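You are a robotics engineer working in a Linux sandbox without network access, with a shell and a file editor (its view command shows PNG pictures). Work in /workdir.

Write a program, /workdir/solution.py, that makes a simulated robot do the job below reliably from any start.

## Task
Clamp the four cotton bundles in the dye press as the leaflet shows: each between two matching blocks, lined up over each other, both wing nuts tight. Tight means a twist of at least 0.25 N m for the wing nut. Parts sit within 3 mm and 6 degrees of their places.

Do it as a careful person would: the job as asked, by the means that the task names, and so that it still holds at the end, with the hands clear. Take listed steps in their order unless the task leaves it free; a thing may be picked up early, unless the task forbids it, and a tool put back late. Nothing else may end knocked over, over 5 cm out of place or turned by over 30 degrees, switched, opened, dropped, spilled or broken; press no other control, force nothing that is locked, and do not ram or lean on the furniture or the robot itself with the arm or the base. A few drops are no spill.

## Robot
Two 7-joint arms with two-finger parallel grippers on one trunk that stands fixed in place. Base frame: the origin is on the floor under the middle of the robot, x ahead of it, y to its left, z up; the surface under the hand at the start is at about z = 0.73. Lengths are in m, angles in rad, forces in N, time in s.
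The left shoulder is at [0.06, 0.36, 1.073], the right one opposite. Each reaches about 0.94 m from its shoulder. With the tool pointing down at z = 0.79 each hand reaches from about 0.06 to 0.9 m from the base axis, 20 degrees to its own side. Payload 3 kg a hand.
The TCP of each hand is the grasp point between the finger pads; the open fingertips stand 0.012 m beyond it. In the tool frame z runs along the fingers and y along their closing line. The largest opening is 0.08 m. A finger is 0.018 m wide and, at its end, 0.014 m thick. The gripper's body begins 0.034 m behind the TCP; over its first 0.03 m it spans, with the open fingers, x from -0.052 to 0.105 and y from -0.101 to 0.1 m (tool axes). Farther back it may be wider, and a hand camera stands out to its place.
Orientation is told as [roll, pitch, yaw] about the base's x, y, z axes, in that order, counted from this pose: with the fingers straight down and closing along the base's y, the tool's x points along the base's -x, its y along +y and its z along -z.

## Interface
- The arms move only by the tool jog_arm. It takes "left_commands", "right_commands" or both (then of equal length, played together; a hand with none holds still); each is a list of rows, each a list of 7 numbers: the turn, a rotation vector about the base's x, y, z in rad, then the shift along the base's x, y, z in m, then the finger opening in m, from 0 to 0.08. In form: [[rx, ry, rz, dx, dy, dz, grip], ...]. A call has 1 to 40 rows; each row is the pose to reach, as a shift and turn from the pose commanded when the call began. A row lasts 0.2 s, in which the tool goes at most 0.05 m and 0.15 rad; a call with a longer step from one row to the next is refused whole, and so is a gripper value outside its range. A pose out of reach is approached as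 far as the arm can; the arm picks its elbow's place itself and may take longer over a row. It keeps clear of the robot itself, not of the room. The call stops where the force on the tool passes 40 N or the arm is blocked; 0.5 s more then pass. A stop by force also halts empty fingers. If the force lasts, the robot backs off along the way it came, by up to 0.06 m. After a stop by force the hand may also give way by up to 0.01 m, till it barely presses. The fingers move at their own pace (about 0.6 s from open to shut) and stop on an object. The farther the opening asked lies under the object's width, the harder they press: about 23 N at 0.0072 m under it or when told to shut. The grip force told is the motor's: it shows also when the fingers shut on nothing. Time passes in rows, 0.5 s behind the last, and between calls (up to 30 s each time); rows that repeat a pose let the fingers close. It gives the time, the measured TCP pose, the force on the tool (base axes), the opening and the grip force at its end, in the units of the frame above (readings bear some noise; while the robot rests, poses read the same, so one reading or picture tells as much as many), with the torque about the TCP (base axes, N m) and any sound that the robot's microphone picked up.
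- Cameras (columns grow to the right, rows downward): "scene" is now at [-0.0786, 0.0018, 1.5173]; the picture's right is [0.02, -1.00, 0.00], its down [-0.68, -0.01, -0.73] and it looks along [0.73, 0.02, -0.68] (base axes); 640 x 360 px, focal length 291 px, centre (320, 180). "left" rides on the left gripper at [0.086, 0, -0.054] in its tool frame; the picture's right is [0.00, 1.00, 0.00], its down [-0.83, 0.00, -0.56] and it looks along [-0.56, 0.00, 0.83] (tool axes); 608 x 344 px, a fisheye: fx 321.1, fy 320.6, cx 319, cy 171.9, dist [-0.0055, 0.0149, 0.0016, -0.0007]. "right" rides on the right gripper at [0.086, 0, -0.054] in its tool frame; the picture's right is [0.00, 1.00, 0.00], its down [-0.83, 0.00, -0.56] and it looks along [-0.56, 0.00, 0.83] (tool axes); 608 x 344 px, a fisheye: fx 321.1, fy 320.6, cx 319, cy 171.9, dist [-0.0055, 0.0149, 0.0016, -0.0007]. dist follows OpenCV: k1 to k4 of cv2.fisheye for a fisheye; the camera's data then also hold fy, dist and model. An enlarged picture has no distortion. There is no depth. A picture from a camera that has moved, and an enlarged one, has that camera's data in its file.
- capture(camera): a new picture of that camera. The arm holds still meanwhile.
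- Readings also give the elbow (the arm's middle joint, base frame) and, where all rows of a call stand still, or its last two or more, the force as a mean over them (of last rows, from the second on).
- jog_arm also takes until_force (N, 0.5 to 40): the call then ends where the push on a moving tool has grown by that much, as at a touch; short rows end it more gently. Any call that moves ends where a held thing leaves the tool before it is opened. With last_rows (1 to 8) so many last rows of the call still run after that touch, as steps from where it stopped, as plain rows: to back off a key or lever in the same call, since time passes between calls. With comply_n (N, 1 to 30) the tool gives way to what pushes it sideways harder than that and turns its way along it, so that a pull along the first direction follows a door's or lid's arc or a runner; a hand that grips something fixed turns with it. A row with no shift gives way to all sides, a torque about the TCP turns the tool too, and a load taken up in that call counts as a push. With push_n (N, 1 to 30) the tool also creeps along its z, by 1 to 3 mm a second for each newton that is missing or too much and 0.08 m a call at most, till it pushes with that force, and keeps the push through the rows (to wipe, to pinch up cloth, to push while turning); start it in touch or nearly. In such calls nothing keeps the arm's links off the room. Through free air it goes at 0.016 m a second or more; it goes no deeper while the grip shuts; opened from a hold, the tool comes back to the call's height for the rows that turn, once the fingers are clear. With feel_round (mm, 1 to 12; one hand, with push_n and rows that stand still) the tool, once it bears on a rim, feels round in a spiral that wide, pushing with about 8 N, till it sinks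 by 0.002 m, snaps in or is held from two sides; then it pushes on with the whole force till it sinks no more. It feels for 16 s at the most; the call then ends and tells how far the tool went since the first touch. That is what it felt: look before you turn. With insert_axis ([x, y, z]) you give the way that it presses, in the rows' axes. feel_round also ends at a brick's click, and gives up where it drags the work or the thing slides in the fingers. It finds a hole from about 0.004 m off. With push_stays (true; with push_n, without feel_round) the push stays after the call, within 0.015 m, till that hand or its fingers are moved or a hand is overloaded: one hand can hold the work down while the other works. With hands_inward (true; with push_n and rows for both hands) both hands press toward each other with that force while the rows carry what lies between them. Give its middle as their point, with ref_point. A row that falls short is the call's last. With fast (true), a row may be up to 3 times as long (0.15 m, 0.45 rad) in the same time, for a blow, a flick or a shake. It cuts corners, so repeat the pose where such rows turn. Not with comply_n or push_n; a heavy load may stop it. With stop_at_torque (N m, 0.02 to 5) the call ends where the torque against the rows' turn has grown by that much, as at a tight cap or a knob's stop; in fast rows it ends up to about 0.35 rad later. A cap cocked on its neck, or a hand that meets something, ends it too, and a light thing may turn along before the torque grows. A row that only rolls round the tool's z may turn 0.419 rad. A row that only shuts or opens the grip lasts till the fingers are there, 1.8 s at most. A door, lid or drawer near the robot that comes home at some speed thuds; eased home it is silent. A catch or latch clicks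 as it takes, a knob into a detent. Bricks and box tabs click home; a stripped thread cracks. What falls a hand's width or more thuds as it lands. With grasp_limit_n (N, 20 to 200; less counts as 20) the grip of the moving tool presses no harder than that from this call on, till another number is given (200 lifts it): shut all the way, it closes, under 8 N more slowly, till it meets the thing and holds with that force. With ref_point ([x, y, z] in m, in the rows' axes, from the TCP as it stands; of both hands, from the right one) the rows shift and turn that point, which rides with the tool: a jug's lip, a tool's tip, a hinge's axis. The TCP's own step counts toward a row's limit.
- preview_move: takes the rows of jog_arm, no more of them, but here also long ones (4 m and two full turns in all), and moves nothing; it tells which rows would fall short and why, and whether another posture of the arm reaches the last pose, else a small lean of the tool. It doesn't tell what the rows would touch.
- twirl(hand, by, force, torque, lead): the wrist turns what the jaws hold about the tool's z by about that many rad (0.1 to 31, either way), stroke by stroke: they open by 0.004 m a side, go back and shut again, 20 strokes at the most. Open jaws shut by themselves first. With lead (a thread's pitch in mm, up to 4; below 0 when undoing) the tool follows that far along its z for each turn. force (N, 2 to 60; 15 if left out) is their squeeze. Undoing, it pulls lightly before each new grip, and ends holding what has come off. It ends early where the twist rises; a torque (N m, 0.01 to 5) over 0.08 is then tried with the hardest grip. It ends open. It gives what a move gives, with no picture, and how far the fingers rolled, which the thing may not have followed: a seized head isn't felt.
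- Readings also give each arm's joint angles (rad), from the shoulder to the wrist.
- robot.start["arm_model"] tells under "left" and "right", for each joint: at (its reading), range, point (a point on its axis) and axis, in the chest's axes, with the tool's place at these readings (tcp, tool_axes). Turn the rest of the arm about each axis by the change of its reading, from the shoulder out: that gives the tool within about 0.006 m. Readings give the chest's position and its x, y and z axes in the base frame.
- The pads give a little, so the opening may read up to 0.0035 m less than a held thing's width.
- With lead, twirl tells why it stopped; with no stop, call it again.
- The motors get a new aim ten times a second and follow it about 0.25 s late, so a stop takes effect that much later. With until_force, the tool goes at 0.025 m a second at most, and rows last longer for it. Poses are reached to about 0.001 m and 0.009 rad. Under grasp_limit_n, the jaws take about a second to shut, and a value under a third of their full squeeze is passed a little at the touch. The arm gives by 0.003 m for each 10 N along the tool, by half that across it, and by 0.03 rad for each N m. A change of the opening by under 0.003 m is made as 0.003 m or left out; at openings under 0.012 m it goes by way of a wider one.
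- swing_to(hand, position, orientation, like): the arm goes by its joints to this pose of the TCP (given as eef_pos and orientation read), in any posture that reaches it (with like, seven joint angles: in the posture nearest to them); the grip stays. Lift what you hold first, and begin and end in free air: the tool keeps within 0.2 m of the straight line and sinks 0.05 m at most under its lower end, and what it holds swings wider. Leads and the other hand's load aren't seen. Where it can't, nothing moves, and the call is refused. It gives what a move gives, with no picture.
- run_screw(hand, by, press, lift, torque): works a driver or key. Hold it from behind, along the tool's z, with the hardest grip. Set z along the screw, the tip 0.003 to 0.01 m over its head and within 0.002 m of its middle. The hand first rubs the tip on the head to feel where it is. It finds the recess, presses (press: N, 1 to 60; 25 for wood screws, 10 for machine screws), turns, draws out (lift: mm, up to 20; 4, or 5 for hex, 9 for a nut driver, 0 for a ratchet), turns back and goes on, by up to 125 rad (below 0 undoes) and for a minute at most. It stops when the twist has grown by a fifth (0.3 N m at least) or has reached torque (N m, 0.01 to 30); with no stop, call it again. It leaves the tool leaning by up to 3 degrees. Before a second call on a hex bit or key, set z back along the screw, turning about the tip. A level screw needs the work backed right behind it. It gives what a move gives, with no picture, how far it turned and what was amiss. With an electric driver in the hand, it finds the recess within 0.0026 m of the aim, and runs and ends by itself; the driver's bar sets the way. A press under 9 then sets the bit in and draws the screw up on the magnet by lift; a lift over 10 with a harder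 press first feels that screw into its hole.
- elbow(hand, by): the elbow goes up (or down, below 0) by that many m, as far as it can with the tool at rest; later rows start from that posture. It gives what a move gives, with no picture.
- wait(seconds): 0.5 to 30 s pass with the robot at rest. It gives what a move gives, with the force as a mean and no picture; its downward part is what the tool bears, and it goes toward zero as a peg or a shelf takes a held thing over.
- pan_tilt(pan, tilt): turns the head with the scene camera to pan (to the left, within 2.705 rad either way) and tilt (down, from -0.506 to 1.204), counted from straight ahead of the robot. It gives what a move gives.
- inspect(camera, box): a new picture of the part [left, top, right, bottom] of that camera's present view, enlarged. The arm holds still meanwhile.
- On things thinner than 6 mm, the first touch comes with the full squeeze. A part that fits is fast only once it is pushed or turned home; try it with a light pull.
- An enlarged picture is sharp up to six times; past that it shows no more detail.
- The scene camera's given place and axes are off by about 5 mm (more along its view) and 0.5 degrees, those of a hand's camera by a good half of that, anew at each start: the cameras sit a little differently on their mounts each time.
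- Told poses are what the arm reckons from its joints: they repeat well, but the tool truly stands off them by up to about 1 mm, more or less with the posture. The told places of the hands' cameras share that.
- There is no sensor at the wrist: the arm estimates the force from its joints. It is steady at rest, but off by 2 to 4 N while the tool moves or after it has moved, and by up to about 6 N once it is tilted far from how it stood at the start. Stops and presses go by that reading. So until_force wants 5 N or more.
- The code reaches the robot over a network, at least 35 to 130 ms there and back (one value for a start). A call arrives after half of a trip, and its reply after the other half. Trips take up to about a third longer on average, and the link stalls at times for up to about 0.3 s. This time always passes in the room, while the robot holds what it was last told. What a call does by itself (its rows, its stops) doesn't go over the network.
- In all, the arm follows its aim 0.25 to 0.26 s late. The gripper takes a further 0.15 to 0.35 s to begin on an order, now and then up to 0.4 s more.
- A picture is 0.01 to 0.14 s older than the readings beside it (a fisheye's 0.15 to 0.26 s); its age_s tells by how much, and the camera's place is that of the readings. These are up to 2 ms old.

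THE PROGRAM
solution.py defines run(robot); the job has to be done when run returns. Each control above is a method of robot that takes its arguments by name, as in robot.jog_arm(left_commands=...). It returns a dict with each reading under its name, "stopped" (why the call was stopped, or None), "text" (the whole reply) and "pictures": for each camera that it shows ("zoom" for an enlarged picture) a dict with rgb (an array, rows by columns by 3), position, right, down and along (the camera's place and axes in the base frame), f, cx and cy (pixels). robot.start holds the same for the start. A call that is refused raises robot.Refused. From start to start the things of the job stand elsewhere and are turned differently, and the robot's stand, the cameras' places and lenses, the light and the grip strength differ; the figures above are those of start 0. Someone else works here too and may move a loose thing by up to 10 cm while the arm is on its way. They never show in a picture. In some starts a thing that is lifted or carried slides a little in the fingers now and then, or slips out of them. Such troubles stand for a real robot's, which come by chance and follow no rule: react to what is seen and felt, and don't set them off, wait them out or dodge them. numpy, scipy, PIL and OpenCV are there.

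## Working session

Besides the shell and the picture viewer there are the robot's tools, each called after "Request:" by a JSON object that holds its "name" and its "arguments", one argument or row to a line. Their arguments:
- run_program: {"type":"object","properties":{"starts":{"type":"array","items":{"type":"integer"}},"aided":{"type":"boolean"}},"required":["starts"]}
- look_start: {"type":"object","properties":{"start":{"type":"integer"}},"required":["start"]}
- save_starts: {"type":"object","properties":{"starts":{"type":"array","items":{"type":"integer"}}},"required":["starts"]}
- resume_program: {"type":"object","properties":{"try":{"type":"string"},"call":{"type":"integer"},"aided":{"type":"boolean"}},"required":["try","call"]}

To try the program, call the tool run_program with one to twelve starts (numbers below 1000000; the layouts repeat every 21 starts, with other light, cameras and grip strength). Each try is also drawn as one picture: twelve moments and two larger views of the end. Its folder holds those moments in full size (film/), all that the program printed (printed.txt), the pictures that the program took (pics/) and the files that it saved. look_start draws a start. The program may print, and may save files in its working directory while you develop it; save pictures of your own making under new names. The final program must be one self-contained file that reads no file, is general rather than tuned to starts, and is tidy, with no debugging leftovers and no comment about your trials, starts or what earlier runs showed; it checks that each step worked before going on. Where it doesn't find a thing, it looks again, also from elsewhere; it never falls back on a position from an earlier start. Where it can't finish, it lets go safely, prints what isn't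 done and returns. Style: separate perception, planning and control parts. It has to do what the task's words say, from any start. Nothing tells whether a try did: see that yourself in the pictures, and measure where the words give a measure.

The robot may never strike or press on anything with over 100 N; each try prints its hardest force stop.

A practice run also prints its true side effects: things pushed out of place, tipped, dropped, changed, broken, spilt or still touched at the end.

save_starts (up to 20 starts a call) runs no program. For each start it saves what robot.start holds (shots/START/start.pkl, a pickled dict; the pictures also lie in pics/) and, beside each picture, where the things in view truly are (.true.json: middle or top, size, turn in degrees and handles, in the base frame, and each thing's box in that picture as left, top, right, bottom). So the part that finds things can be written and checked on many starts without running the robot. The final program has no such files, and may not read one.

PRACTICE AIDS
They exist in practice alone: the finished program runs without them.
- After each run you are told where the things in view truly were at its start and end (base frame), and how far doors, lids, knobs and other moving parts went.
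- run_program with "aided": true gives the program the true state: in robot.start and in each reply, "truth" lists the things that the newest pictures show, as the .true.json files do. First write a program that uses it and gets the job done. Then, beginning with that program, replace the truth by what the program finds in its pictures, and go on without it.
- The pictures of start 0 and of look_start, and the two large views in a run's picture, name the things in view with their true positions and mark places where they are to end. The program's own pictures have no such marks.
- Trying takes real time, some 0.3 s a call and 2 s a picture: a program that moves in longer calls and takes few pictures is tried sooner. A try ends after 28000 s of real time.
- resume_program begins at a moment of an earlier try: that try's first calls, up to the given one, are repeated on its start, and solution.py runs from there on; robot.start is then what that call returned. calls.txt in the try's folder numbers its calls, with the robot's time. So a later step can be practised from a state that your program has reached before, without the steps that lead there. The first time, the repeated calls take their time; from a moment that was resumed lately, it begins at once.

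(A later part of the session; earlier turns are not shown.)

Request:
{"name": "run_program", "arguments": {
  "starts": [2016,2017,2019,2023,2027,2028,2029,2030,2032,2033,2034,2035],
  "aided": true
}}

```text
start 2016: the program ran to its end; ended at 2220 s after 945 calls; force stops 0; side effects: none; picture: runs/085_start2016/film.png
truly, at the start (base frame, m): press base middle [0.794, 0.054, 0.817], turned 177.0 degrees; middle board middle [0.841, 0.314, 0.745], turned -91.0 degrees; clamp bar middle [0.829, -0.286, 0.746], turned -91.0 degrees; triangle block middle [0.654, 0.267, 0.746], turned -91.0 degrees; triangle block middle [0.742, 0.185, 0.746], turned -121.0 degrees; cotton bundle middle [0.635, -0.222, 0.748], turned -97.0 degrees; hexagon block middle [0.744, 0.421, 0.746], turned -66.0 degrees; hexagon block middle [0.652, 0.345, 0.746], turned -96.0 degrees; cotton bundle middle [0.633, -0.322, 0.748], turned -93.0 degrees; round block middle [0.74, 0.265, 0.746], turned -41.0 degrees; round block middle [0.649, 0.189, 0.746], turned -71.0 degrees; cotton bundle middle [0.73, -0.224, 0.748], turned -89.0 degrees; square block middle [0.654, 0.423, 0.746], turned -16.0 degrees; square block middle [0.742, 0.343, 0.746], turned -46.0 degrees; cotton bundle middle [0.728, -0.324, 0.748], turned -85.0 degrees; thick washer middle [0.702, -0.024, 0.743], turned 9.0 degrees
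truly, at the end (base frame, m): press base middle [0.728, -0.018, 0.817], turned -87.0 degrees; middle board middle [0.841, 0.314, 0.745], turned -91.0 degrees; clamp bar middle [0.829, -0.286, 0.746], turned -91.0 degrees; triangle block middle [0.731, 0.024, 0.767], turned -87.0 degrees; triangle block middle [0.742, 0.185, 0.746], turned -121.0 degrees; cotton bundle middle [0.704, -0.116, 0.774], turned -100.0 degrees; hexagon block middle [0.743, 0.421, 0.746], turned -66.0 degrees; hexagon block middle [0.731, -0.059, 0.767], turned -87.0 degrees; cotton bundle middle [0.633, -0.322, 0.748], turned -93.0 degrees; round block middle [0.74, 0.265, 0.746], turned -41.0 degrees; round block middle [0.698, 0.222, 0.746], turned -71.0 degrees; cotton bundle middle [0.726, 0.023, 0.784], turned -87.0 degrees; square block middle [0.653, 0.423, 0.746], turned -16.0 degrees; square block middle [0.742, 0.343, 0.746], turned -46.0 degrees; cotton bundle middle [0.657, -0.029, 0.767], turned -15.0 degrees; thick washer middle [0.603, 0.144, 0.743], turned 5.0 degrees
UNDONE ['fitting a cotton bundle'] 3
drops 5
cpu 945

start 2017: the program ran to its end; ended at 2361 s after 1410 calls; force stops 0; side effects: none; picture: runs/085_start2017/film.png
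truly, at the start (base frame, m): press base middle [0.72, 0.054, 0.817], turned -90.0 degrees; middle board middle [0.778, 0.354, 0.745], turned -90.0 degrees; clamp bar middle [0.782, -0.246, 0.746], turned -90.0 degrees; triangle block middle [0.592, 0.302, 0.746], turned -90.0 degrees; triangle block middle [0.682, 0.223, 0.746], turned -120.0 degrees; cotton bundle middle [0.587, -0.187, 0.748], turned -96.0 degrees; hexagon block middle [0.677, 0.459, 0.746], turned -65.0 degrees; hexagon block middle [0.588, 0.38, 0.746], turned -95.0 degrees; cotton bundle middle [0.588, -0.287, 0.748], turned -92.0 degrees; round block middle [0.679, 0.303, 0.746], turned -40.0 degrees; round block middle [0.589, 0.224, 0.746], turned -70.0 degrees; cotton bundle middle [0.682, -0.186, 0.748], turned -88.0 degrees; square block middle [0.587, 0.458, 0.746], turned -15.0 degrees; square block middle [0.678, 0.381, 0.746], turned -45.0 degrees; cotton bundle middle [0.683, -0.286, 0.748], turned -84.0 degrees; thick washer middle [0.637, -0.045, 0.743], turned 179.0 degrees
truly, at the end (base frame, m): press base middle [0.711, 0.053, 0.817], turned -84.0 degrees; middle board middle [0.711, 0.053, 0.813], turned -84.0 degrees; clamp bar middle [0.712, 0.054, 0.868], turned -84.0 degrees; triangle block middle [0.711, 0.095, 0.767], turned -84.0 degrees; triangle block middle [0.705, 0.096, 0.8], turned 35.0 degrees; cotton bundle middle [0.707, 0.094, 0.784], turned 5.0 degrees; hexagon block middle [0.714, 0.01, 0.8], turned -84.0 degrees; hexagon block middle [0.715, 0.011, 0.767], turned -84.0 degrees; cotton bundle middle [0.719, 0.01, 0.838], turned -85.0 degrees; round block middle [0.706, 0.094, 0.822], turned -38.0 degrees; round block middle [0.709, 0.092, 0.854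], turned -78.0 degrees; cotton bundle middle [0.714, 0.01, 0.784], turned -84.0 degrees; square block middle [0.715, 0.01, 0.821], turned 6.0 degrees; square block middle [0.719, 0.009, 0.854], turned 5.0 degrees; cotton bundle middle [0.709, 0.092, 0.838], turned 6.0 degrees; thick washer middle [0.722, -0.055, 0.879], turned -175.0 degrees
UNDONE [] 18
drops 16
cpu 289

start 2019: the program ran to its end; ended at 4594 s after 1451 calls; force stops 0; side effects: none; picture: runs/085_start2019/film.png
truly, at the start (base frame, m): press base middle [0.777, -0.035, 0.817], turned -90.0 degrees; middle board middle [0.837, 0.265, 0.745], turned -90.0 degrees; clamp bar middle [0.836, -0.335, 0.746], turned -90.0 degrees; triangle block middle [0.651, 0.214, 0.746], turned -90.0 degrees; triangle block middle [0.74, 0.134, 0.746], turned -120.0 degrees; cotton bundle middle [0.641, -0.275, 0.748], turned -96.0 degrees; hexagon block middle [0.737, 0.37, 0.746], turned -65.0 degrees; hexagon block middle [0.647, 0.292, 0.746], turned -95.0 degrees; cotton bundle middle [0.641, -0.375, 0.748], turned -92.0 degrees; round block middle [0.737, 0.214, 0.746], turned -40.0 degrees; round block middle [0.647, 0.136, 0.746], turned -70.0 degrees; cotton bundle middle [0.736, -0.275, 0.748], turned -88.0 degrees; square block middle [0.647, 0.37, 0.746], turned -15.0 degrees; square block middle [0.737, 0.292, 0.746], turned -45.0 degrees; cotton bundle middle [0.736, -0.375, 0.748], turned -84.0 degrees; thick washer middle [0.687, -0.13, 0.743], turned 24.0 degrees
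truly, at the end (base frame, m): press base middle [0.714, -0.032, 0.817], turned -89.0 degrees; middle board middle [0.715, -0.032, 0.813], turned -89.0 degrees; clamp bar middle [0.714, -0.031, 0.868], turned -89.0 degrees; triangle block middle [0.718, 0.01, 0.767], turned -89.0 degrees; triangle block middle [0.719, 0.009, 0.8], turned -88.0 degrees; cotton bundle middle [0.716, -0.075, 0.784], turned -89.0 degrees; hexagon block middle [0.716, -0.074, 0.8], turned -90.0 degrees; hexagon block middle [0.715, -0.074, 0.767], turned -89.0 degrees; cotton bundle middle [0.716, -0.075, 0.838], turned -89.0 degrees; round block middle [0.714, 0.011, 0.822], turned -40.0 degrees; round block middle [0.714, 0.009, 0.854], turned -97.0 degrees; cotton bundle middle [0.713, 0.011, 0.784], turned -89.0 degrees; square block middle [0.717, -0.074, 0.822], turned 1.0 degrees; square block middle [0.715, -0.074, 0.854], turned -89.0 degrees; cotton bundle middle [0.714, 0.011, 0.838], turned -89.0 degrees; thick washer middle [0.713, 0.077, 0.879], turned 26.0 degrees
UNDONE ['fitting a wing nut'] 17
drops 10
cpu 2438

start 2023: the program did not end by itself; ended at 1091 s after 498 calls; force stops 0; side effects: none; picture: runs/085_start2023/film.png
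truly, at the start (base frame, m): press base middle [0.778, -0.004, 0.817], turned -89.0 degrees; middle board middle [0.831, 0.297, 0.745], turned -89.0 degrees; clamp bar middle [0.844, -0.302, 0.746], turned -89.0 degrees; triangle block middle [0.646, 0.242, 0.746], turned -89.0 degrees; triangle block middle [0.737, 0.164, 0.746], turned -119.0 degrees; cotton bundle middle [0.648, -0.247, 0.748], turned -95.0 degrees; hexagon block middle [0.729, 0.4, 0.746], turned -64.0 degrees; hexagon block middle [0.64, 0.32, 0.746], turned -94.0 degrees; cotton bundle middle [0.65, -0.347, 0.748], turned -91.0 degrees; round block middle [0.732, 0.244, 0.746], turned -39.0 degrees; round block middle [0.644, 0.164, 0.746], turned -69.0 degrees; cotton bundle middle [0.743, -0.245, 0.748], turned -87.0 degrees; square block middle [0.639, 0.398, 0.746], turned -14.0 degrees; square block middle [0.73, 0.322, 0.746], turned -44.0 degrees; cotton bundle middle [0.745, -0.345, 0.748], turned -83.0 degrees; thick washer middle [0.625, 0.063, 0.743], turned 145.0 degrees
truly, at the end (base frame, m): press base middle [0.734, 0.0, 0.817], turned -89.0 degrees; middle board middle [0.831, 0.297, 0.745], turned -89.0 degrees; clamp bar middle [0.844, -0.302, 0.746], turned -89.0 degrees; triangle block middle [0.738, 0.043, 0.767], turned -90.0 degrees; triangle block middle [0.738, 0.043, 0.8], turned -90.0 degrees; cotton bundle middle [0.735, -0.042, 0.784], turned -89.0 degrees; hexagon block middle [0.721, 0.326, 0.76], turned 83.0 degrees; hexagon block middle [0.735, -0.041, 0.767], turned -89.0 degrees; cotton bundle middle [0.65, -0.347, 0.748], turned -91.0 degrees; round block middle [0.732, 0.246, 0.746], turned -39.0 degrees; round block middle [0.644, 0.164, 0.746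], turned -69.0 degrees; cotton bundle middle [0.733, 0.042, 0.784], turned -89.0 degrees; square block middle [0.639, 0.398, 0.746], turned -14.0 degrees; square block middle [0.73, 0.322, 0.746], turned -44.0 degrees; cotton bundle middle [0.745, -0.345, 0.748], turned -83.0 degrees; thick washer middle [0.625, 0.063, 0.743], turned 145.0 degrees

start 2027: the program did not end by itself; ended at 1420 s after 492 calls; force stops 0; side effects: none; picture: runs/085_start2027/film.png
truly, at the start (base frame, m): press base middle [0.731, 0.016, 0.817], turned -90.0 degrees; middle board middle [0.791, 0.316, 0.745], turned -90.0 degrees; clamp bar middle [0.791, -0.284, 0.746], turned -90.0 degrees; triangle block middle [0.605, 0.265, 0.746], turned -90.0 degrees; triangle block middle [0.695, 0.185, 0.746], turned -120.0 degrees; cotton bundle middle [0.596, -0.224, 0.748], turned -96.0 degrees; hexagon block middle [0.691, 0.421, 0.746], turned -65.0 degrees; hexagon block middle [0.601, 0.343, 0.746], turned -95.0 degrees; cotton bundle middle [0.596, -0.324, 0.748], turned -92.0 degrees; round block middle [0.691, 0.265, 0.746], turned -40.0 degrees; round block middle [0.601, 0.187, 0.746], turned -70.0 degrees; cotton bundle middle [0.691, -0.224, 0.748], turned -88.0 degrees; square block middle [0.601, 0.421, 0.746], turned -15.0 degrees; square block middle [0.691, 0.343, 0.746], turned -45.0 degrees; cotton bundle middle [0.691, -0.324, 0.748], turned -84.0 degrees; thick washer middle [0.517, 0.029, 0.743], turned -152.0 degrees
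truly, at the end (base frame, m): press base middle [0.731, 0.016, 0.817], turned -90.0 degrees; middle board middle [0.791, 0.316, 0.745], turned -90.0 degrees; clamp bar middle [0.791, -0.284, 0.746], turned -90.0 degrees; triangle block middle [0.735, 0.057, 0.767], turned -90.0 degrees; triangle block middle [0.647, 0.132, 0.753], turned -19.0 degrees; cotton bundle middle [0.731, -0.027, 0.784], turned -90.0 degrees; hexagon block middle [0.691, 0.421, 0.746], turned -65.0 degrees; hexagon block middle [0.731, -0.026, 0.767], turned -91.0 degrees; cotton bundle middle [0.596, -0.324, 0.748], turned -92.0 degrees; round block middle [0.691, 0.265, 0.746], turned -40.0 degrees; round block middle [0.601, 0.187, 0.746], turned -70.0 degrees; cotton bundle middle [0.732, 0.056, 0.784], turned -86.0 degrees; square block middle [0.601, 0.421, 0.746], turned -15.0 degrees; square block middle [0.691, 0.343, 0.746], turned -45.0 degrees; cotton bundle middle [0.691, -0.324, 0.748], turned -84.0 degrees; thick washer middle [0.517, 0.029, 0.743], turned -152.0 degrees

start 2028: the program ran to its end; ended at 3854 s after 1243 calls; force stops 0; side effects: none; picture: runs/085_start2028/film.png
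truly, at the start (base frame, m): press base middle [0.732, -0.064, 0.817], turned -91.0 degrees; middle board middle [0.797, 0.235, 0.745], turned -91.0 degrees; clamp bar middle [0.787, -0.365, 0.746], turned -91.0 degrees; triangle block middle [0.61, 0.187, 0.746], turned -91.0 degrees; triangle block middle [0.698, 0.105, 0.746], turned -121.0 degrees; cotton bundle middle [0.593, -0.302, 0.748], turned -97.0 degrees; hexagon block middle [0.699, 0.341, 0.746], turned -66.0 degrees; hexagon block middle [0.608, 0.265, 0.746], turned -96.0 degrees; cotton bundle middle [0.591, -0.402, 0.748], turned -93.0 degrees; round block middle [0.696, 0.185, 0.746], turned -41.0 degrees; round block middle [0.605, 0.109, 0.746], turned -71.0 degrees; cotton bundle middle [0.688, -0.304, 0.748], turned -89.0 degrees; square block middle [0.609, 0.343, 0.746], turned -16.0 degrees; square block middle [0.698, 0.263, 0.746], turned -46.0 degrees; cotton bundle middle [0.686, -0.404, 0.748], turned -85.0 degrees; thick washer middle [0.545, -0.19, 0.743], turned 62.0 degrees
truly, at the end (base frame, m): press base middle [0.71, -0.031, 0.817], turned -93.0 degrees; middle board middle [0.797, 0.235, 0.745], turned -91.0 degrees; clamp bar middle [0.787, -0.365, 0.746], turned -91.0 degrees; triangle block middle [0.716, 0.012, 0.8], turned -92.0 degrees; triangle block middle [0.716, 0.011, 0.767], turned -93.0 degrees; cotton bundle middle [0.689, -0.261, 0.748], turned -119.0 degrees; hexagon block middle [0.692, -0.03, 0.786], turned 2.0 degrees; hexagon block middle [0.709, -0.072, 0.767], turned -92.0 degrees; cotton bundle middle [0.708, -0.072, 0.784], turned -93.0 degrees; round block middle [0.696, 0.186, 0.746], turned -41.0 degrees; round block middle [0.605, 0.109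, 0.746], turned -71.0 degrees; cotton bundle middle [0.713, 0.012, 0.784], turned -93.0 degrees; square block middle [0.609, 0.343, 0.746], turned -16.0 degrees; square block middle [0.698, 0.264, 0.746], turned -46.0 degrees; cotton bundle middle [0.686, -0.403, 0.748], turned -85.0 degrees; thick washer middle [0.545, -0.19, 0.743], turned 62.0 degrees
UNDONE ['fitting a hexagon block'] 5
drops 8
cpu 1136

start 2029: the program ran to its end; ended at 3710 s after 1296 calls; force stops 0; side effects: none; picture: runs/085_start2029/film.png
truly, at the start (base frame, m): press base middle [0.828, -0.014, 0.817], turned -89.0 degrees; middle board middle [0.883, 0.287, 0.745], turned -89.0 degrees; clamp bar middle [0.893, -0.313, 0.746], turned -89.0 degrees; triangle block middle [0.698, 0.232, 0.746], turned -89.0 degrees; triangle block middle [0.788, 0.154, 0.746], turned -119.0 degrees; cotton bundle middle [0.697, -0.257, 0.748], turned -95.0 degrees; hexagon block middle [0.781, 0.39, 0.746], turned -64.0 degrees; hexagon block middle [0.692, 0.31, 0.746], turned -94.0 degrees; cotton bundle middle [0.698, -0.357, 0.748], turned -91.0 degrees; round block middle [0.784, 0.234, 0.746], turned -39.0 degrees; round block middle [0.695, 0.154, 0.746], turned -69.0 degrees; cotton bundle middle [0.792, -0.255, 0.748], turned -87.0 degrees; square block middle [0.691, 0.388, 0.746], turned -14.0 degrees; square block middle [0.782, 0.312, 0.746], turned -44.0 degrees; cotton bundle middle [0.793, -0.355, 0.748], turned -83.0 degrees; thick washer middle [0.71, 0.039, 0.743], turned -32.0 degrees
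truly, at the end (base frame, m): press base middle [0.706, -0.021, 0.817], turned -93.0 degrees; middle board middle [0.706, -0.022, 0.813], turned -93.0 degrees; clamp bar middle [0.824, -0.053, 0.746], turned -95.0 degrees; triangle block middle [0.713, 0.02, 0.767], turned -94.0 degrees; triangle block middle [0.714, 0.019, 0.8], turned -94.0 degrees; cotton bundle middle [0.709, 0.02, 0.784], turned -93.0 degrees; hexagon block middle [0.703, -0.063, 0.8], turned -93.0 degrees; hexagon block middle [0.704, -0.063, 0.767], turned -94.0 degrees; cotton bundle middle [0.708, 0.021, 0.838], turned -94.0 degrees; round block middle [0.709, 0.02, 0.855], turned -34.0 degrees; round block middle [0.709, 0.02, 0.822], turned -57.0 degrees; cotton bundle middle [0.704, -0.064, 0.784], turned -94.0 degrees; square block middle [0.704, -0.063, 0.855], turned -93.0 degrees; square block middle [0.704, -0.064, 0.822], turned -4.0 degrees; cotton bundle middle [0.704, -0.064, 0.838], turned -94.0 degrees; thick washer middle [0.741, 0.193, 0.743], turned -32.0 degrees
UNDONE ['fitting a clamp bar'] 13
drops 11
cpu 1124

start 2030: the program ran to its end; ended at 3251 s after 694 calls; force stops 0; side effects: none; picture: runs/085_start2030/film.png
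truly, at the start (base frame, m): press base middle [0.813, 0.016, 0.817], turned -90.0 degrees; middle board middle [0.873, 0.316, 0.745], turned -90.0 degrees; clamp bar middle [0.873, -0.284, 0.746], turned -90.0 degrees; triangle block middle [0.687, 0.265, 0.746], turned -90.0 degrees; triangle block middle [0.776, 0.185, 0.746], turned -120.0 degrees; cotton bundle middle [0.678, -0.224, 0.748], turned -96.0 degrees; hexagon block middle [0.773, 0.421, 0.746], turned -65.0 degrees; hexagon block middle [0.683, 0.343, 0.746], turned -95.0 degrees; cotton bundle middle [0.678, -0.324, 0.748], turned -92.0 degrees; round block middle [0.773, 0.265, 0.746], turned -40.0 degrees; round block middle [0.683, 0.187, 0.746], turned -70.0 degrees; cotton bundle middle [0.773, -0.224, 0.748], turned -88.0 degrees; square block middle [0.683, 0.421, 0.746], turned -15.0 degrees; square block middle [0.773, 0.343, 0.746], turned -45.0 degrees; cotton bundle middle [0.773, -0.324, 0.748], turned -84.0 degrees; thick washer middle [0.729, 0.125, 0.743], turned 158.0 degrees
truly, at the end (base frame, m): press base middle [0.725, -0.014, 0.817], turned -91.0 degrees; middle board middle [0.873, 0.316, 0.745], turned -90.0 degrees; clamp bar middle [0.873, -0.284, 0.746], turned -90.0 degrees; triangle block middle [0.73, 0.029, 0.767], turned -92.0 degrees; triangle block middle [0.776, 0.185, 0.746], turned -120.0 degrees; cotton bundle middle [0.678, -0.224, 0.748], turned -96.0 degrees; hexagon block middle [0.773, 0.421, 0.746], turned -65.0 degrees; hexagon block middle [0.725, -0.056, 0.767], turned -91.0 degrees; cotton bundle middle [0.678, -0.324, 0.748], turned -92.0 degrees; round block middle [0.773, 0.265, 0.746], turned -40.0 degrees; round block middle [0.683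, 0.187, 0.746], turned -70.0 degrees; cotton bundle middle [0.747, -0.062, 0.784], turned -90.0 degrees; square block middle [0.683, 0.421, 0.746], turned -15.0 degrees; square block middle [0.773, 0.343, 0.746], turned -45.0 degrees; cotton bundle middle [0.773, -0.324, 0.748], turned -84.0 degrees; thick washer middle [0.729, 0.193, 0.743], turned 158.0 degrees
UNDONE ['fitting a cotton bundle'] 2
drops 3
cpu 1388

start 2032: the program ran to its end; ended at 2200 s after 1215 calls; force stops 0; side effects: none; picture: runs/085_start2032/film.png
truly, at the start (base frame, m): press base middle [0.777, -0.024, 0.817], turned -91.0 degrees; middle board middle [0.844, 0.275, 0.745], turned -91.0 degrees; clamp bar middle [0.829, -0.325, 0.746], turned -91.0 degrees; triangle block middle [0.657, 0.228, 0.746], turned -91.0 degrees; triangle block middle [0.744, 0.146, 0.746], turned -121.0 degrees; cotton bundle middle [0.636, -0.26, 0.748], turned -97.0 degrees; hexagon block middle [0.747, 0.382, 0.746], turned -66.0 degrees; hexagon block middle [0.655, 0.306, 0.746], turned -96.0 degrees; cotton bundle middle [0.633, -0.36, 0.748], turned -93.0 degrees; round block middle [0.743, 0.226, 0.746], turned -41.0 degrees; round block middle [0.651, 0.151, 0.746], turned -71.0 degrees; cotton bundle middle [0.73, -0.263, 0.748], turned -89.0 degrees; square block middle [0.657, 0.384, 0.746], turned -16.0 degrees; square block middle [0.745, 0.304, 0.746], turned -46.0 degrees; cotton bundle middle [0.728, -0.363, 0.748], turned -85.0 degrees; thick washer middle [0.698, -0.077, 0.743], turned -88.0 degrees
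truly, at the end (base frame, m): press base middle [0.733, -0.003, 0.817], turned -89.0 degrees; middle board middle [0.733, -0.004, 0.813], turned -89.0 degrees; clamp bar middle [0.734, -0.003, 0.868], turned -89.0 degrees; triangle block middle [0.737, 0.039, 0.767], turned -90.0 degrees; triangle block middle [0.731, 0.041, 0.8], turned 31.0 degrees; cotton bundle middle [0.735, -0.044, 0.784], turned -89.0 degrees; hexagon block middle [0.734, -0.044, 0.8], turned -89.0 degrees; hexagon block middle [0.734, -0.044, 0.767], turned -88.0 degrees; cotton bundle middle [0.734, -0.045, 0.838], turned -90.0 degrees; round block middle [0.734, 0.039, 0.855], turned -41.0 degrees; round block middle [0.733, 0.038, 0.822], turned -75.0 degrees; cotton bundle middle [0.733, 0.04, 0.784], turned -90.0 degrees; square block middle [0.733, -0.045, 0.822], turned 1.0 degrees; square block middle [0.734, -0.044, 0.854], turned -89.0 degrees; cotton bundle middle [0.733, 0.038, 0.838], turned -89.0 degrees; thick washer middle [0.732, 0.105, 0.88], turned -86.0 degrees
UNDONE [] 18
drops 14
cpu 332

start 2033: the program ran to its end; ended at 2585 s after 988 calls; force stops 0; side effects: none; picture: runs/085_start2033/film.png
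truly, at the start (base frame, m): press base middle [0.774, 0.016, 0.817], turned -90.0 degrees; middle board middle [0.835, 0.316, 0.745], turned -90.0 degrees; clamp bar middle [0.833, -0.284, 0.746], turned -90.0 degrees; triangle block middle [0.649, 0.265, 0.746], turned -90.0 degrees; triangle block middle [0.738, 0.185, 0.746], turned -120.0 degrees; cotton bundle middle [0.638, -0.224, 0.748], turned -96.0 degrees; hexagon block middle [0.735, 0.421, 0.746], turned -65.0 degrees; hexagon block middle [0.645, 0.343, 0.746], turned -95.0 degrees; cotton bundle middle [0.638, -0.324, 0.748], turned -92.0 degrees; round block middle [0.735, 0.265, 0.746], turned -40.0 degrees; round block middle [0.645, 0.187, 0.746], turned -70.0 degrees; cotton bundle middle [0.733, -0.224, 0.748], turned -88.0 degrees; square block middle [0.645, 0.421, 0.746], turned -15.0 degrees; square block middle [0.735, 0.343, 0.746], turned -45.0 degrees; cotton bundle middle [0.733, -0.324, 0.748], turned -84.0 degrees; thick washer middle [0.695, -0.124, 0.743], turned 141.0 degrees
truly, at the end (base frame, m): press base middle [0.735, 0.002, 0.817], turned -90.0 degrees; middle board middle [0.828, 0.023, 0.745], turned -92.0 degrees; clamp bar middle [0.833, -0.285, 0.746], turned -90.0 degrees; triangle block middle [0.739, 0.043, 0.767], turned -90.0 degrees; triangle block middle [0.733, 0.046, 0.8], turned 31.0 degrees; cotton bundle middle [0.736, -0.041, 0.784], turned -90.0 degrees; hexagon block middle [0.736, -0.04, 0.8], turned -90.0 degrees; hexagon block middle [0.736, -0.041, 0.767], turned -89.0 degrees; cotton bundle middle [0.638, -0.324, 0.748], turned -92.0 degrees; round block middle [0.735, 0.265, 0.746], turned -40.0 degrees; round block middle [0.645, 0.187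, 0.746], turned -70.0 degrees; cotton bundle middle [0.735, 0.044, 0.784], turned -89.0 degrees; square block middle [0.645, 0.421, 0.746], turned -15.0 degrees; square block middle [0.735, 0.343, 0.746], turned -45.0 degrees; cotton bundle middle [0.733, -0.324, 0.748], turned -84.0 degrees; thick washer middle [0.64, -0.141, 0.743], turned 142.0 degrees
UNDONE ['fitting a middle board'] 6
drops 7
cpu 1352

start 2034: the program ran to its end; ended at 1041 s after 515 calls; force stops 0; side effects: none; picture: runs/085_start2034/film.png
truly, at the start (base frame, m): press base middle [0.77, -0.041, 0.817], turned -90.0 degrees; middle board middle [0.832, 0.258, 0.745], turned -90.0 degrees; clamp bar middle [0.828, -0.342, 0.746], turned -90.0 degrees; triangle block middle [0.646, 0.209, 0.746], turned -90.0 degrees; triangle block middle [0.735, 0.128, 0.746], turned -120.0 degrees; cotton bundle middle [0.634, -0.28, 0.748], turned -96.0 degrees; hexagon block middle [0.733, 0.364, 0.746], turned -65.0 degrees; hexagon block middle [0.643, 0.287, 0.746], turned -95.0 degrees; cotton bundle middle [0.633, -0.38, 0.748], turned -92.0 degrees; round block middle [0.732, 0.208, 0.746], turned -40.0 degrees; round block middle [0.641, 0.131, 0.746], turned -70.0 degrees; cotton bundle middle [0.729, -0.281, 0.748], turned -88.0 degrees; square block middle [0.643, 0.365, 0.746], turned -15.0 degrees; square block middle [0.733, 0.286, 0.746], turned -45.0 degrees; cotton bundle middle [0.728, -0.381, 0.748], turned -84.0 degrees; thick washer middle [0.583, -0.111, 0.743], turned -90.0 degrees
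truly, at the end (base frame, m): press base middle [0.733, -0.001, 0.817], turned -90.0 degrees; middle board middle [0.734, -0.001, 0.813], turned -90.0 degrees; clamp bar middle [0.828, -0.341, 0.746], turned -90.0 degrees; triangle block middle [0.738, 0.041, 0.767], turned -90.0 degrees; triangle block middle [0.739, 0.042, 0.8], turned -90.0 degrees; cotton bundle middle [0.734, -0.044, 0.784], turned -91.0 degrees; hexagon block middle [0.734, -0.043, 0.8], turned -90.0 degrees; hexagon block middle [0.733, -0.043, 0.767], turned -90.0 degrees; cotton bundle middle [0.633, -0.38, 0.748], turned -92.0 degrees; round block middle [0.732, 0.208, 0.746], turned -40.0 degrees; round block middle [0.622, 0.134, 0.746], turned -70.0 degrees; cotton bundle middle [0.734, 0.042, 0.784], turned 90.0 degrees; square block middle [0.643, 0.365, 0.746], turned -15.0 degrees; square block middle [0.733, 0.286, 0.746], turned -45.0 degrees; cotton bundle middle [0.728, -0.381, 0.748], turned -84.0 degrees; thick washer middle [0.583, -0.111, 0.743], turned -90.0 degrees
UNDONE ['fitting a middle board'] 6
drops 7
cpu 302

start 2035: the program ran to its end; ended at 3230 s after 1182 calls; force stops 0; side effects: none; picture: runs/085_start2035/film.png
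truly, at the start (base frame, m): press base middle [0.762, 0.055, 0.817], turned -90.0 degrees; middle board middle [0.822, 0.355, 0.745], turned -90.0 degrees; clamp bar middle [0.822, -0.245, 0.746], turned -90.0 degrees; triangle block middle [0.636, 0.303, 0.746], turned -90.0 degrees; triangle block middle [0.725, 0.224, 0.746], turned -120.0 degrees; cotton bundle middle [0.627, -0.186, 0.748], turned -96.0 degrees; hexagon block middle [0.722, 0.46, 0.746], turned -65.0 degrees; hexagon block middle [0.632, 0.381, 0.746], turned -95.0 degrees; cotton bundle middle [0.627, -0.286, 0.748], turned -92.0 degrees; round block middle [0.722, 0.304, 0.746], turned -40.0 degrees; round block middle [0.632, 0.225, 0.746], turned -70.0 degrees; cotton bundle middle [0.722, -0.185, 0.748], turned -88.0 degrees; square block middle [0.632, 0.459, 0.746], turned -15.0 degrees; square block middle [0.722, 0.382, 0.746], turned -45.0 degrees; cotton bundle middle [0.722, -0.285, 0.748], turned -84.0 degrees; thick washer middle [0.642, 0.124, 0.743], turned 154.0 degrees
truly, at the end (base frame, m): press base middle [0.725, -0.001, 0.817], turned -82.0 degrees; middle board middle [0.725, -0.001, 0.813], turned -82.0 degrees; clamp bar middle [0.725, -0.001, 0.868], turned -83.0 degrees; triangle block middle [0.723, 0.041, 0.767], turned -82.0 degrees; triangle block middle [0.725, 0.042, 0.8], turned -82.0 degrees; cotton bundle middle [0.72, 0.041, 0.784], turned -81.0 degrees; hexagon block middle [0.73, -0.042, 0.8], turned -82.0 degrees; hexagon block middle [0.73, -0.042, 0.767], turned -83.0 degrees; cotton bundle middle [0.72, 0.042, 0.838], turned -79.0 degrees; round block middle [0.72, 0.042, 0.854], turned 51.0 degrees; round block middle [0.718, 0.041, 0.822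], turned -63.0 degrees; cotton bundle middle [0.731, -0.043, 0.838], turned -83.0 degrees; square block middle [0.73, -0.042, 0.854], turned 7.0 degrees; square block middle [0.729, -0.043, 0.822], turned -82.0 degrees; cotton bundle middle [0.73, -0.041, 0.784], turned -84.0 degrees; thick washer middle [0.709, 0.107, 0.879], turned -176.0 degrees
UNDONE ['fitting a wing nut'] 17
drops 10
cpu 679
```

```bash
cd /workdir && ls runs | tail -30 && wc -l src/*.py
```

```text
082_start1015
082_start1016
082_start1017
082_start1018
082_start1019
083_start1014
084_start2016
084_start2017
084_start2019
084_start2020
084_start2021
084_start2023
084_start2024
084_start2027
084_start2028
084_start2029
084_start2030
084_start2031
085_start2016
085_start2017
085_start2019
085_start2023
085_start2027
085_start2028
085_start2029
085_start2030
085_start2032
085_start2033
085_start2034
085_start2035
   241 src/00_head.py
   365 src/10_parts.py
   734 src/20_perception.py
   701 src/30_planning.py
   181 src/40_control.py
   450 src/50_job.py
  2672 total
```

```bash
cd /workdir && for s in 2023 2027; do d=$(ls -d runs/085_start$s*); echo == $d; ls $d; tail -15 $d/log.txt; tail -12 $d/printed.txt; tail -4 $d/calls.txt; done
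```

```text
== runs/085_start2023
calls.txt
film
film.png
log.txt
pics
printed.txt
rec.pkl
solution.py
state_120.pkl
state_148.pkl
state_165.pkl
state_185.pkl
state_219.pkl
state_240.pkl
state_267.pkl
state_290.pkl
state_310.pkl
state_337.pkl
state_34.pkl
state_355.pkl
state_383.pkl
state_403.pkl
state_52.pkl
state_72.pkl
state_92.pkl
447 stray None [1.0 0.0 0.0 0.0 0.0 1.0 0.0 0.0 0.0 0.0 1.0 0.0 0.0 0.0 0.0 1.0]
447 stray None [1.0 0.0 0.0 0.0 0.0 1.0 0.0 0.0 0.0 0.0 1.0 0.0 0.0 0.0 0.0 1.0]
447 missing ['hexagon block', 'cotton bundle']
451 right cotton bundle 0.91/385 [650.6 -347.1 739.0] [0.0 0.0 -1.0]
451 missing ['hexagon block']
457 stray None [1.0 0.0 0.0 0.0 0.0 1.0 0.0 0.0 0.0 0.0 1.0 0.0 0.0 0.0 0.0 1.0]
457 missing ['hexagon block']
466 missing ['hexagon block', 'wing nut']
476 stray None [1.0 0.0 0.0 0.0 0.0 1.0 0.0 0.0 0.0 0.0 1.0 0.0 0.0 0.0 0.0 1.0]
476 stray None [1.0 0.0 0.0 0.0 0.0 1.0 0.0 0.0 0.0 0.0 1.0 0.0 0.0 0.0 0.0 1.0]
476 missing ['hexagon block', 'wing nut']
481 missing ['hexagon block', 'wing nut']
491 stray None [1.0 0.0 0.0 0.0 0.0 1.0 0.0 0.0 0.0 0.0 1.0 0.0 0.0 0.0 0.0 1.0]
491 stray None [1.0 0.0 0.0 0.0 0.0 1.0 0.0 0.0 0.0 0.0 1.0 0.0 0.0 0.0 0.0 1.0]
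491 missing ['hexagon block', 'wing nut']
495 1067.5 s inspect
496 1074.3 s inspect
497 1082.2 s inspect
498 1091.2 s inspect
== runs/085_start2027
calls.txt
film
film.png
log.txt
pics
printed.txt
rec.pkl
solution.py
state_106.pkl
state_121.pkl
state_141.pkl
state_162.pkl
state_184.pkl
state_229.pkl
state_258.pkl
state_284.pkl
state_304.pkl
state_35.pkl
state_390.pkl
state_62.pkl
state_77.pkl
450 stray None [1.0 0.0 0.0 0.0 0.0 1.0 0.0 0.0 0.0 0.0 1.0 0.0 0.0 0.0 0.0 1.0]
450 stray None [1.0 0.0 0.0 0.0 0.0 1.0 0.0 0.0 0.0 0.0 1.0 0.0 0.0 0.0 0.0 1.0]
450 missing ['triangle block', 'middle board']
455 missing ['triangle block', 'middle board']
463 stray None [1.0 0.0 0.0 0.0 0.0 1.0 0.0 0.0 0.0 0.0 1.0 0.0 0.0 0.0 0.0 1.0]
463 stray None [1.0 0.0 0.0 0.0 0.0 1.0 0.0 0.0 0.0 0.0 1.0 0.0 0.0 0.0 0.0 1.0]
463 missing ['triangle block', 'middle board']
469 missing ['triangle block', 'middle board']
477 stray None [1.0 0.0 0.0 0.0 0.0 1.0 0.0 0.0 0.0 0.0 1.0 0.0 0.0 0.0 0.0 1.0]
477 stray None [1.0 0.0 0.0 0.0 0.0 1.0 0.0 0.0 0.0 0.0 1.0 0.0 0.0 0.0 0.0 1.0]
477 missing ['triangle block', 'middle board']
483 missing ['triangle block', 'middle board']
491 stray None [1.0 0.0 0.0 0.0 0.0 1.0 0.0 0.0 0.0 0.0 1.0 0.0 0.0 0.0 0.0 1.0]
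491 stray None [1.0 0.0 0.0 0.0 0.0 1.0 0.0 0.0 0.0 0.0 1.0 0.0 0.0 0.0 0.0 1.0]
491 missing ['triangle block', 'middle board']
489 1338.3 s inspect
490 1357.1 s inspect
491 1387.2 s inspect
492 1419.8 s jog_arm
```

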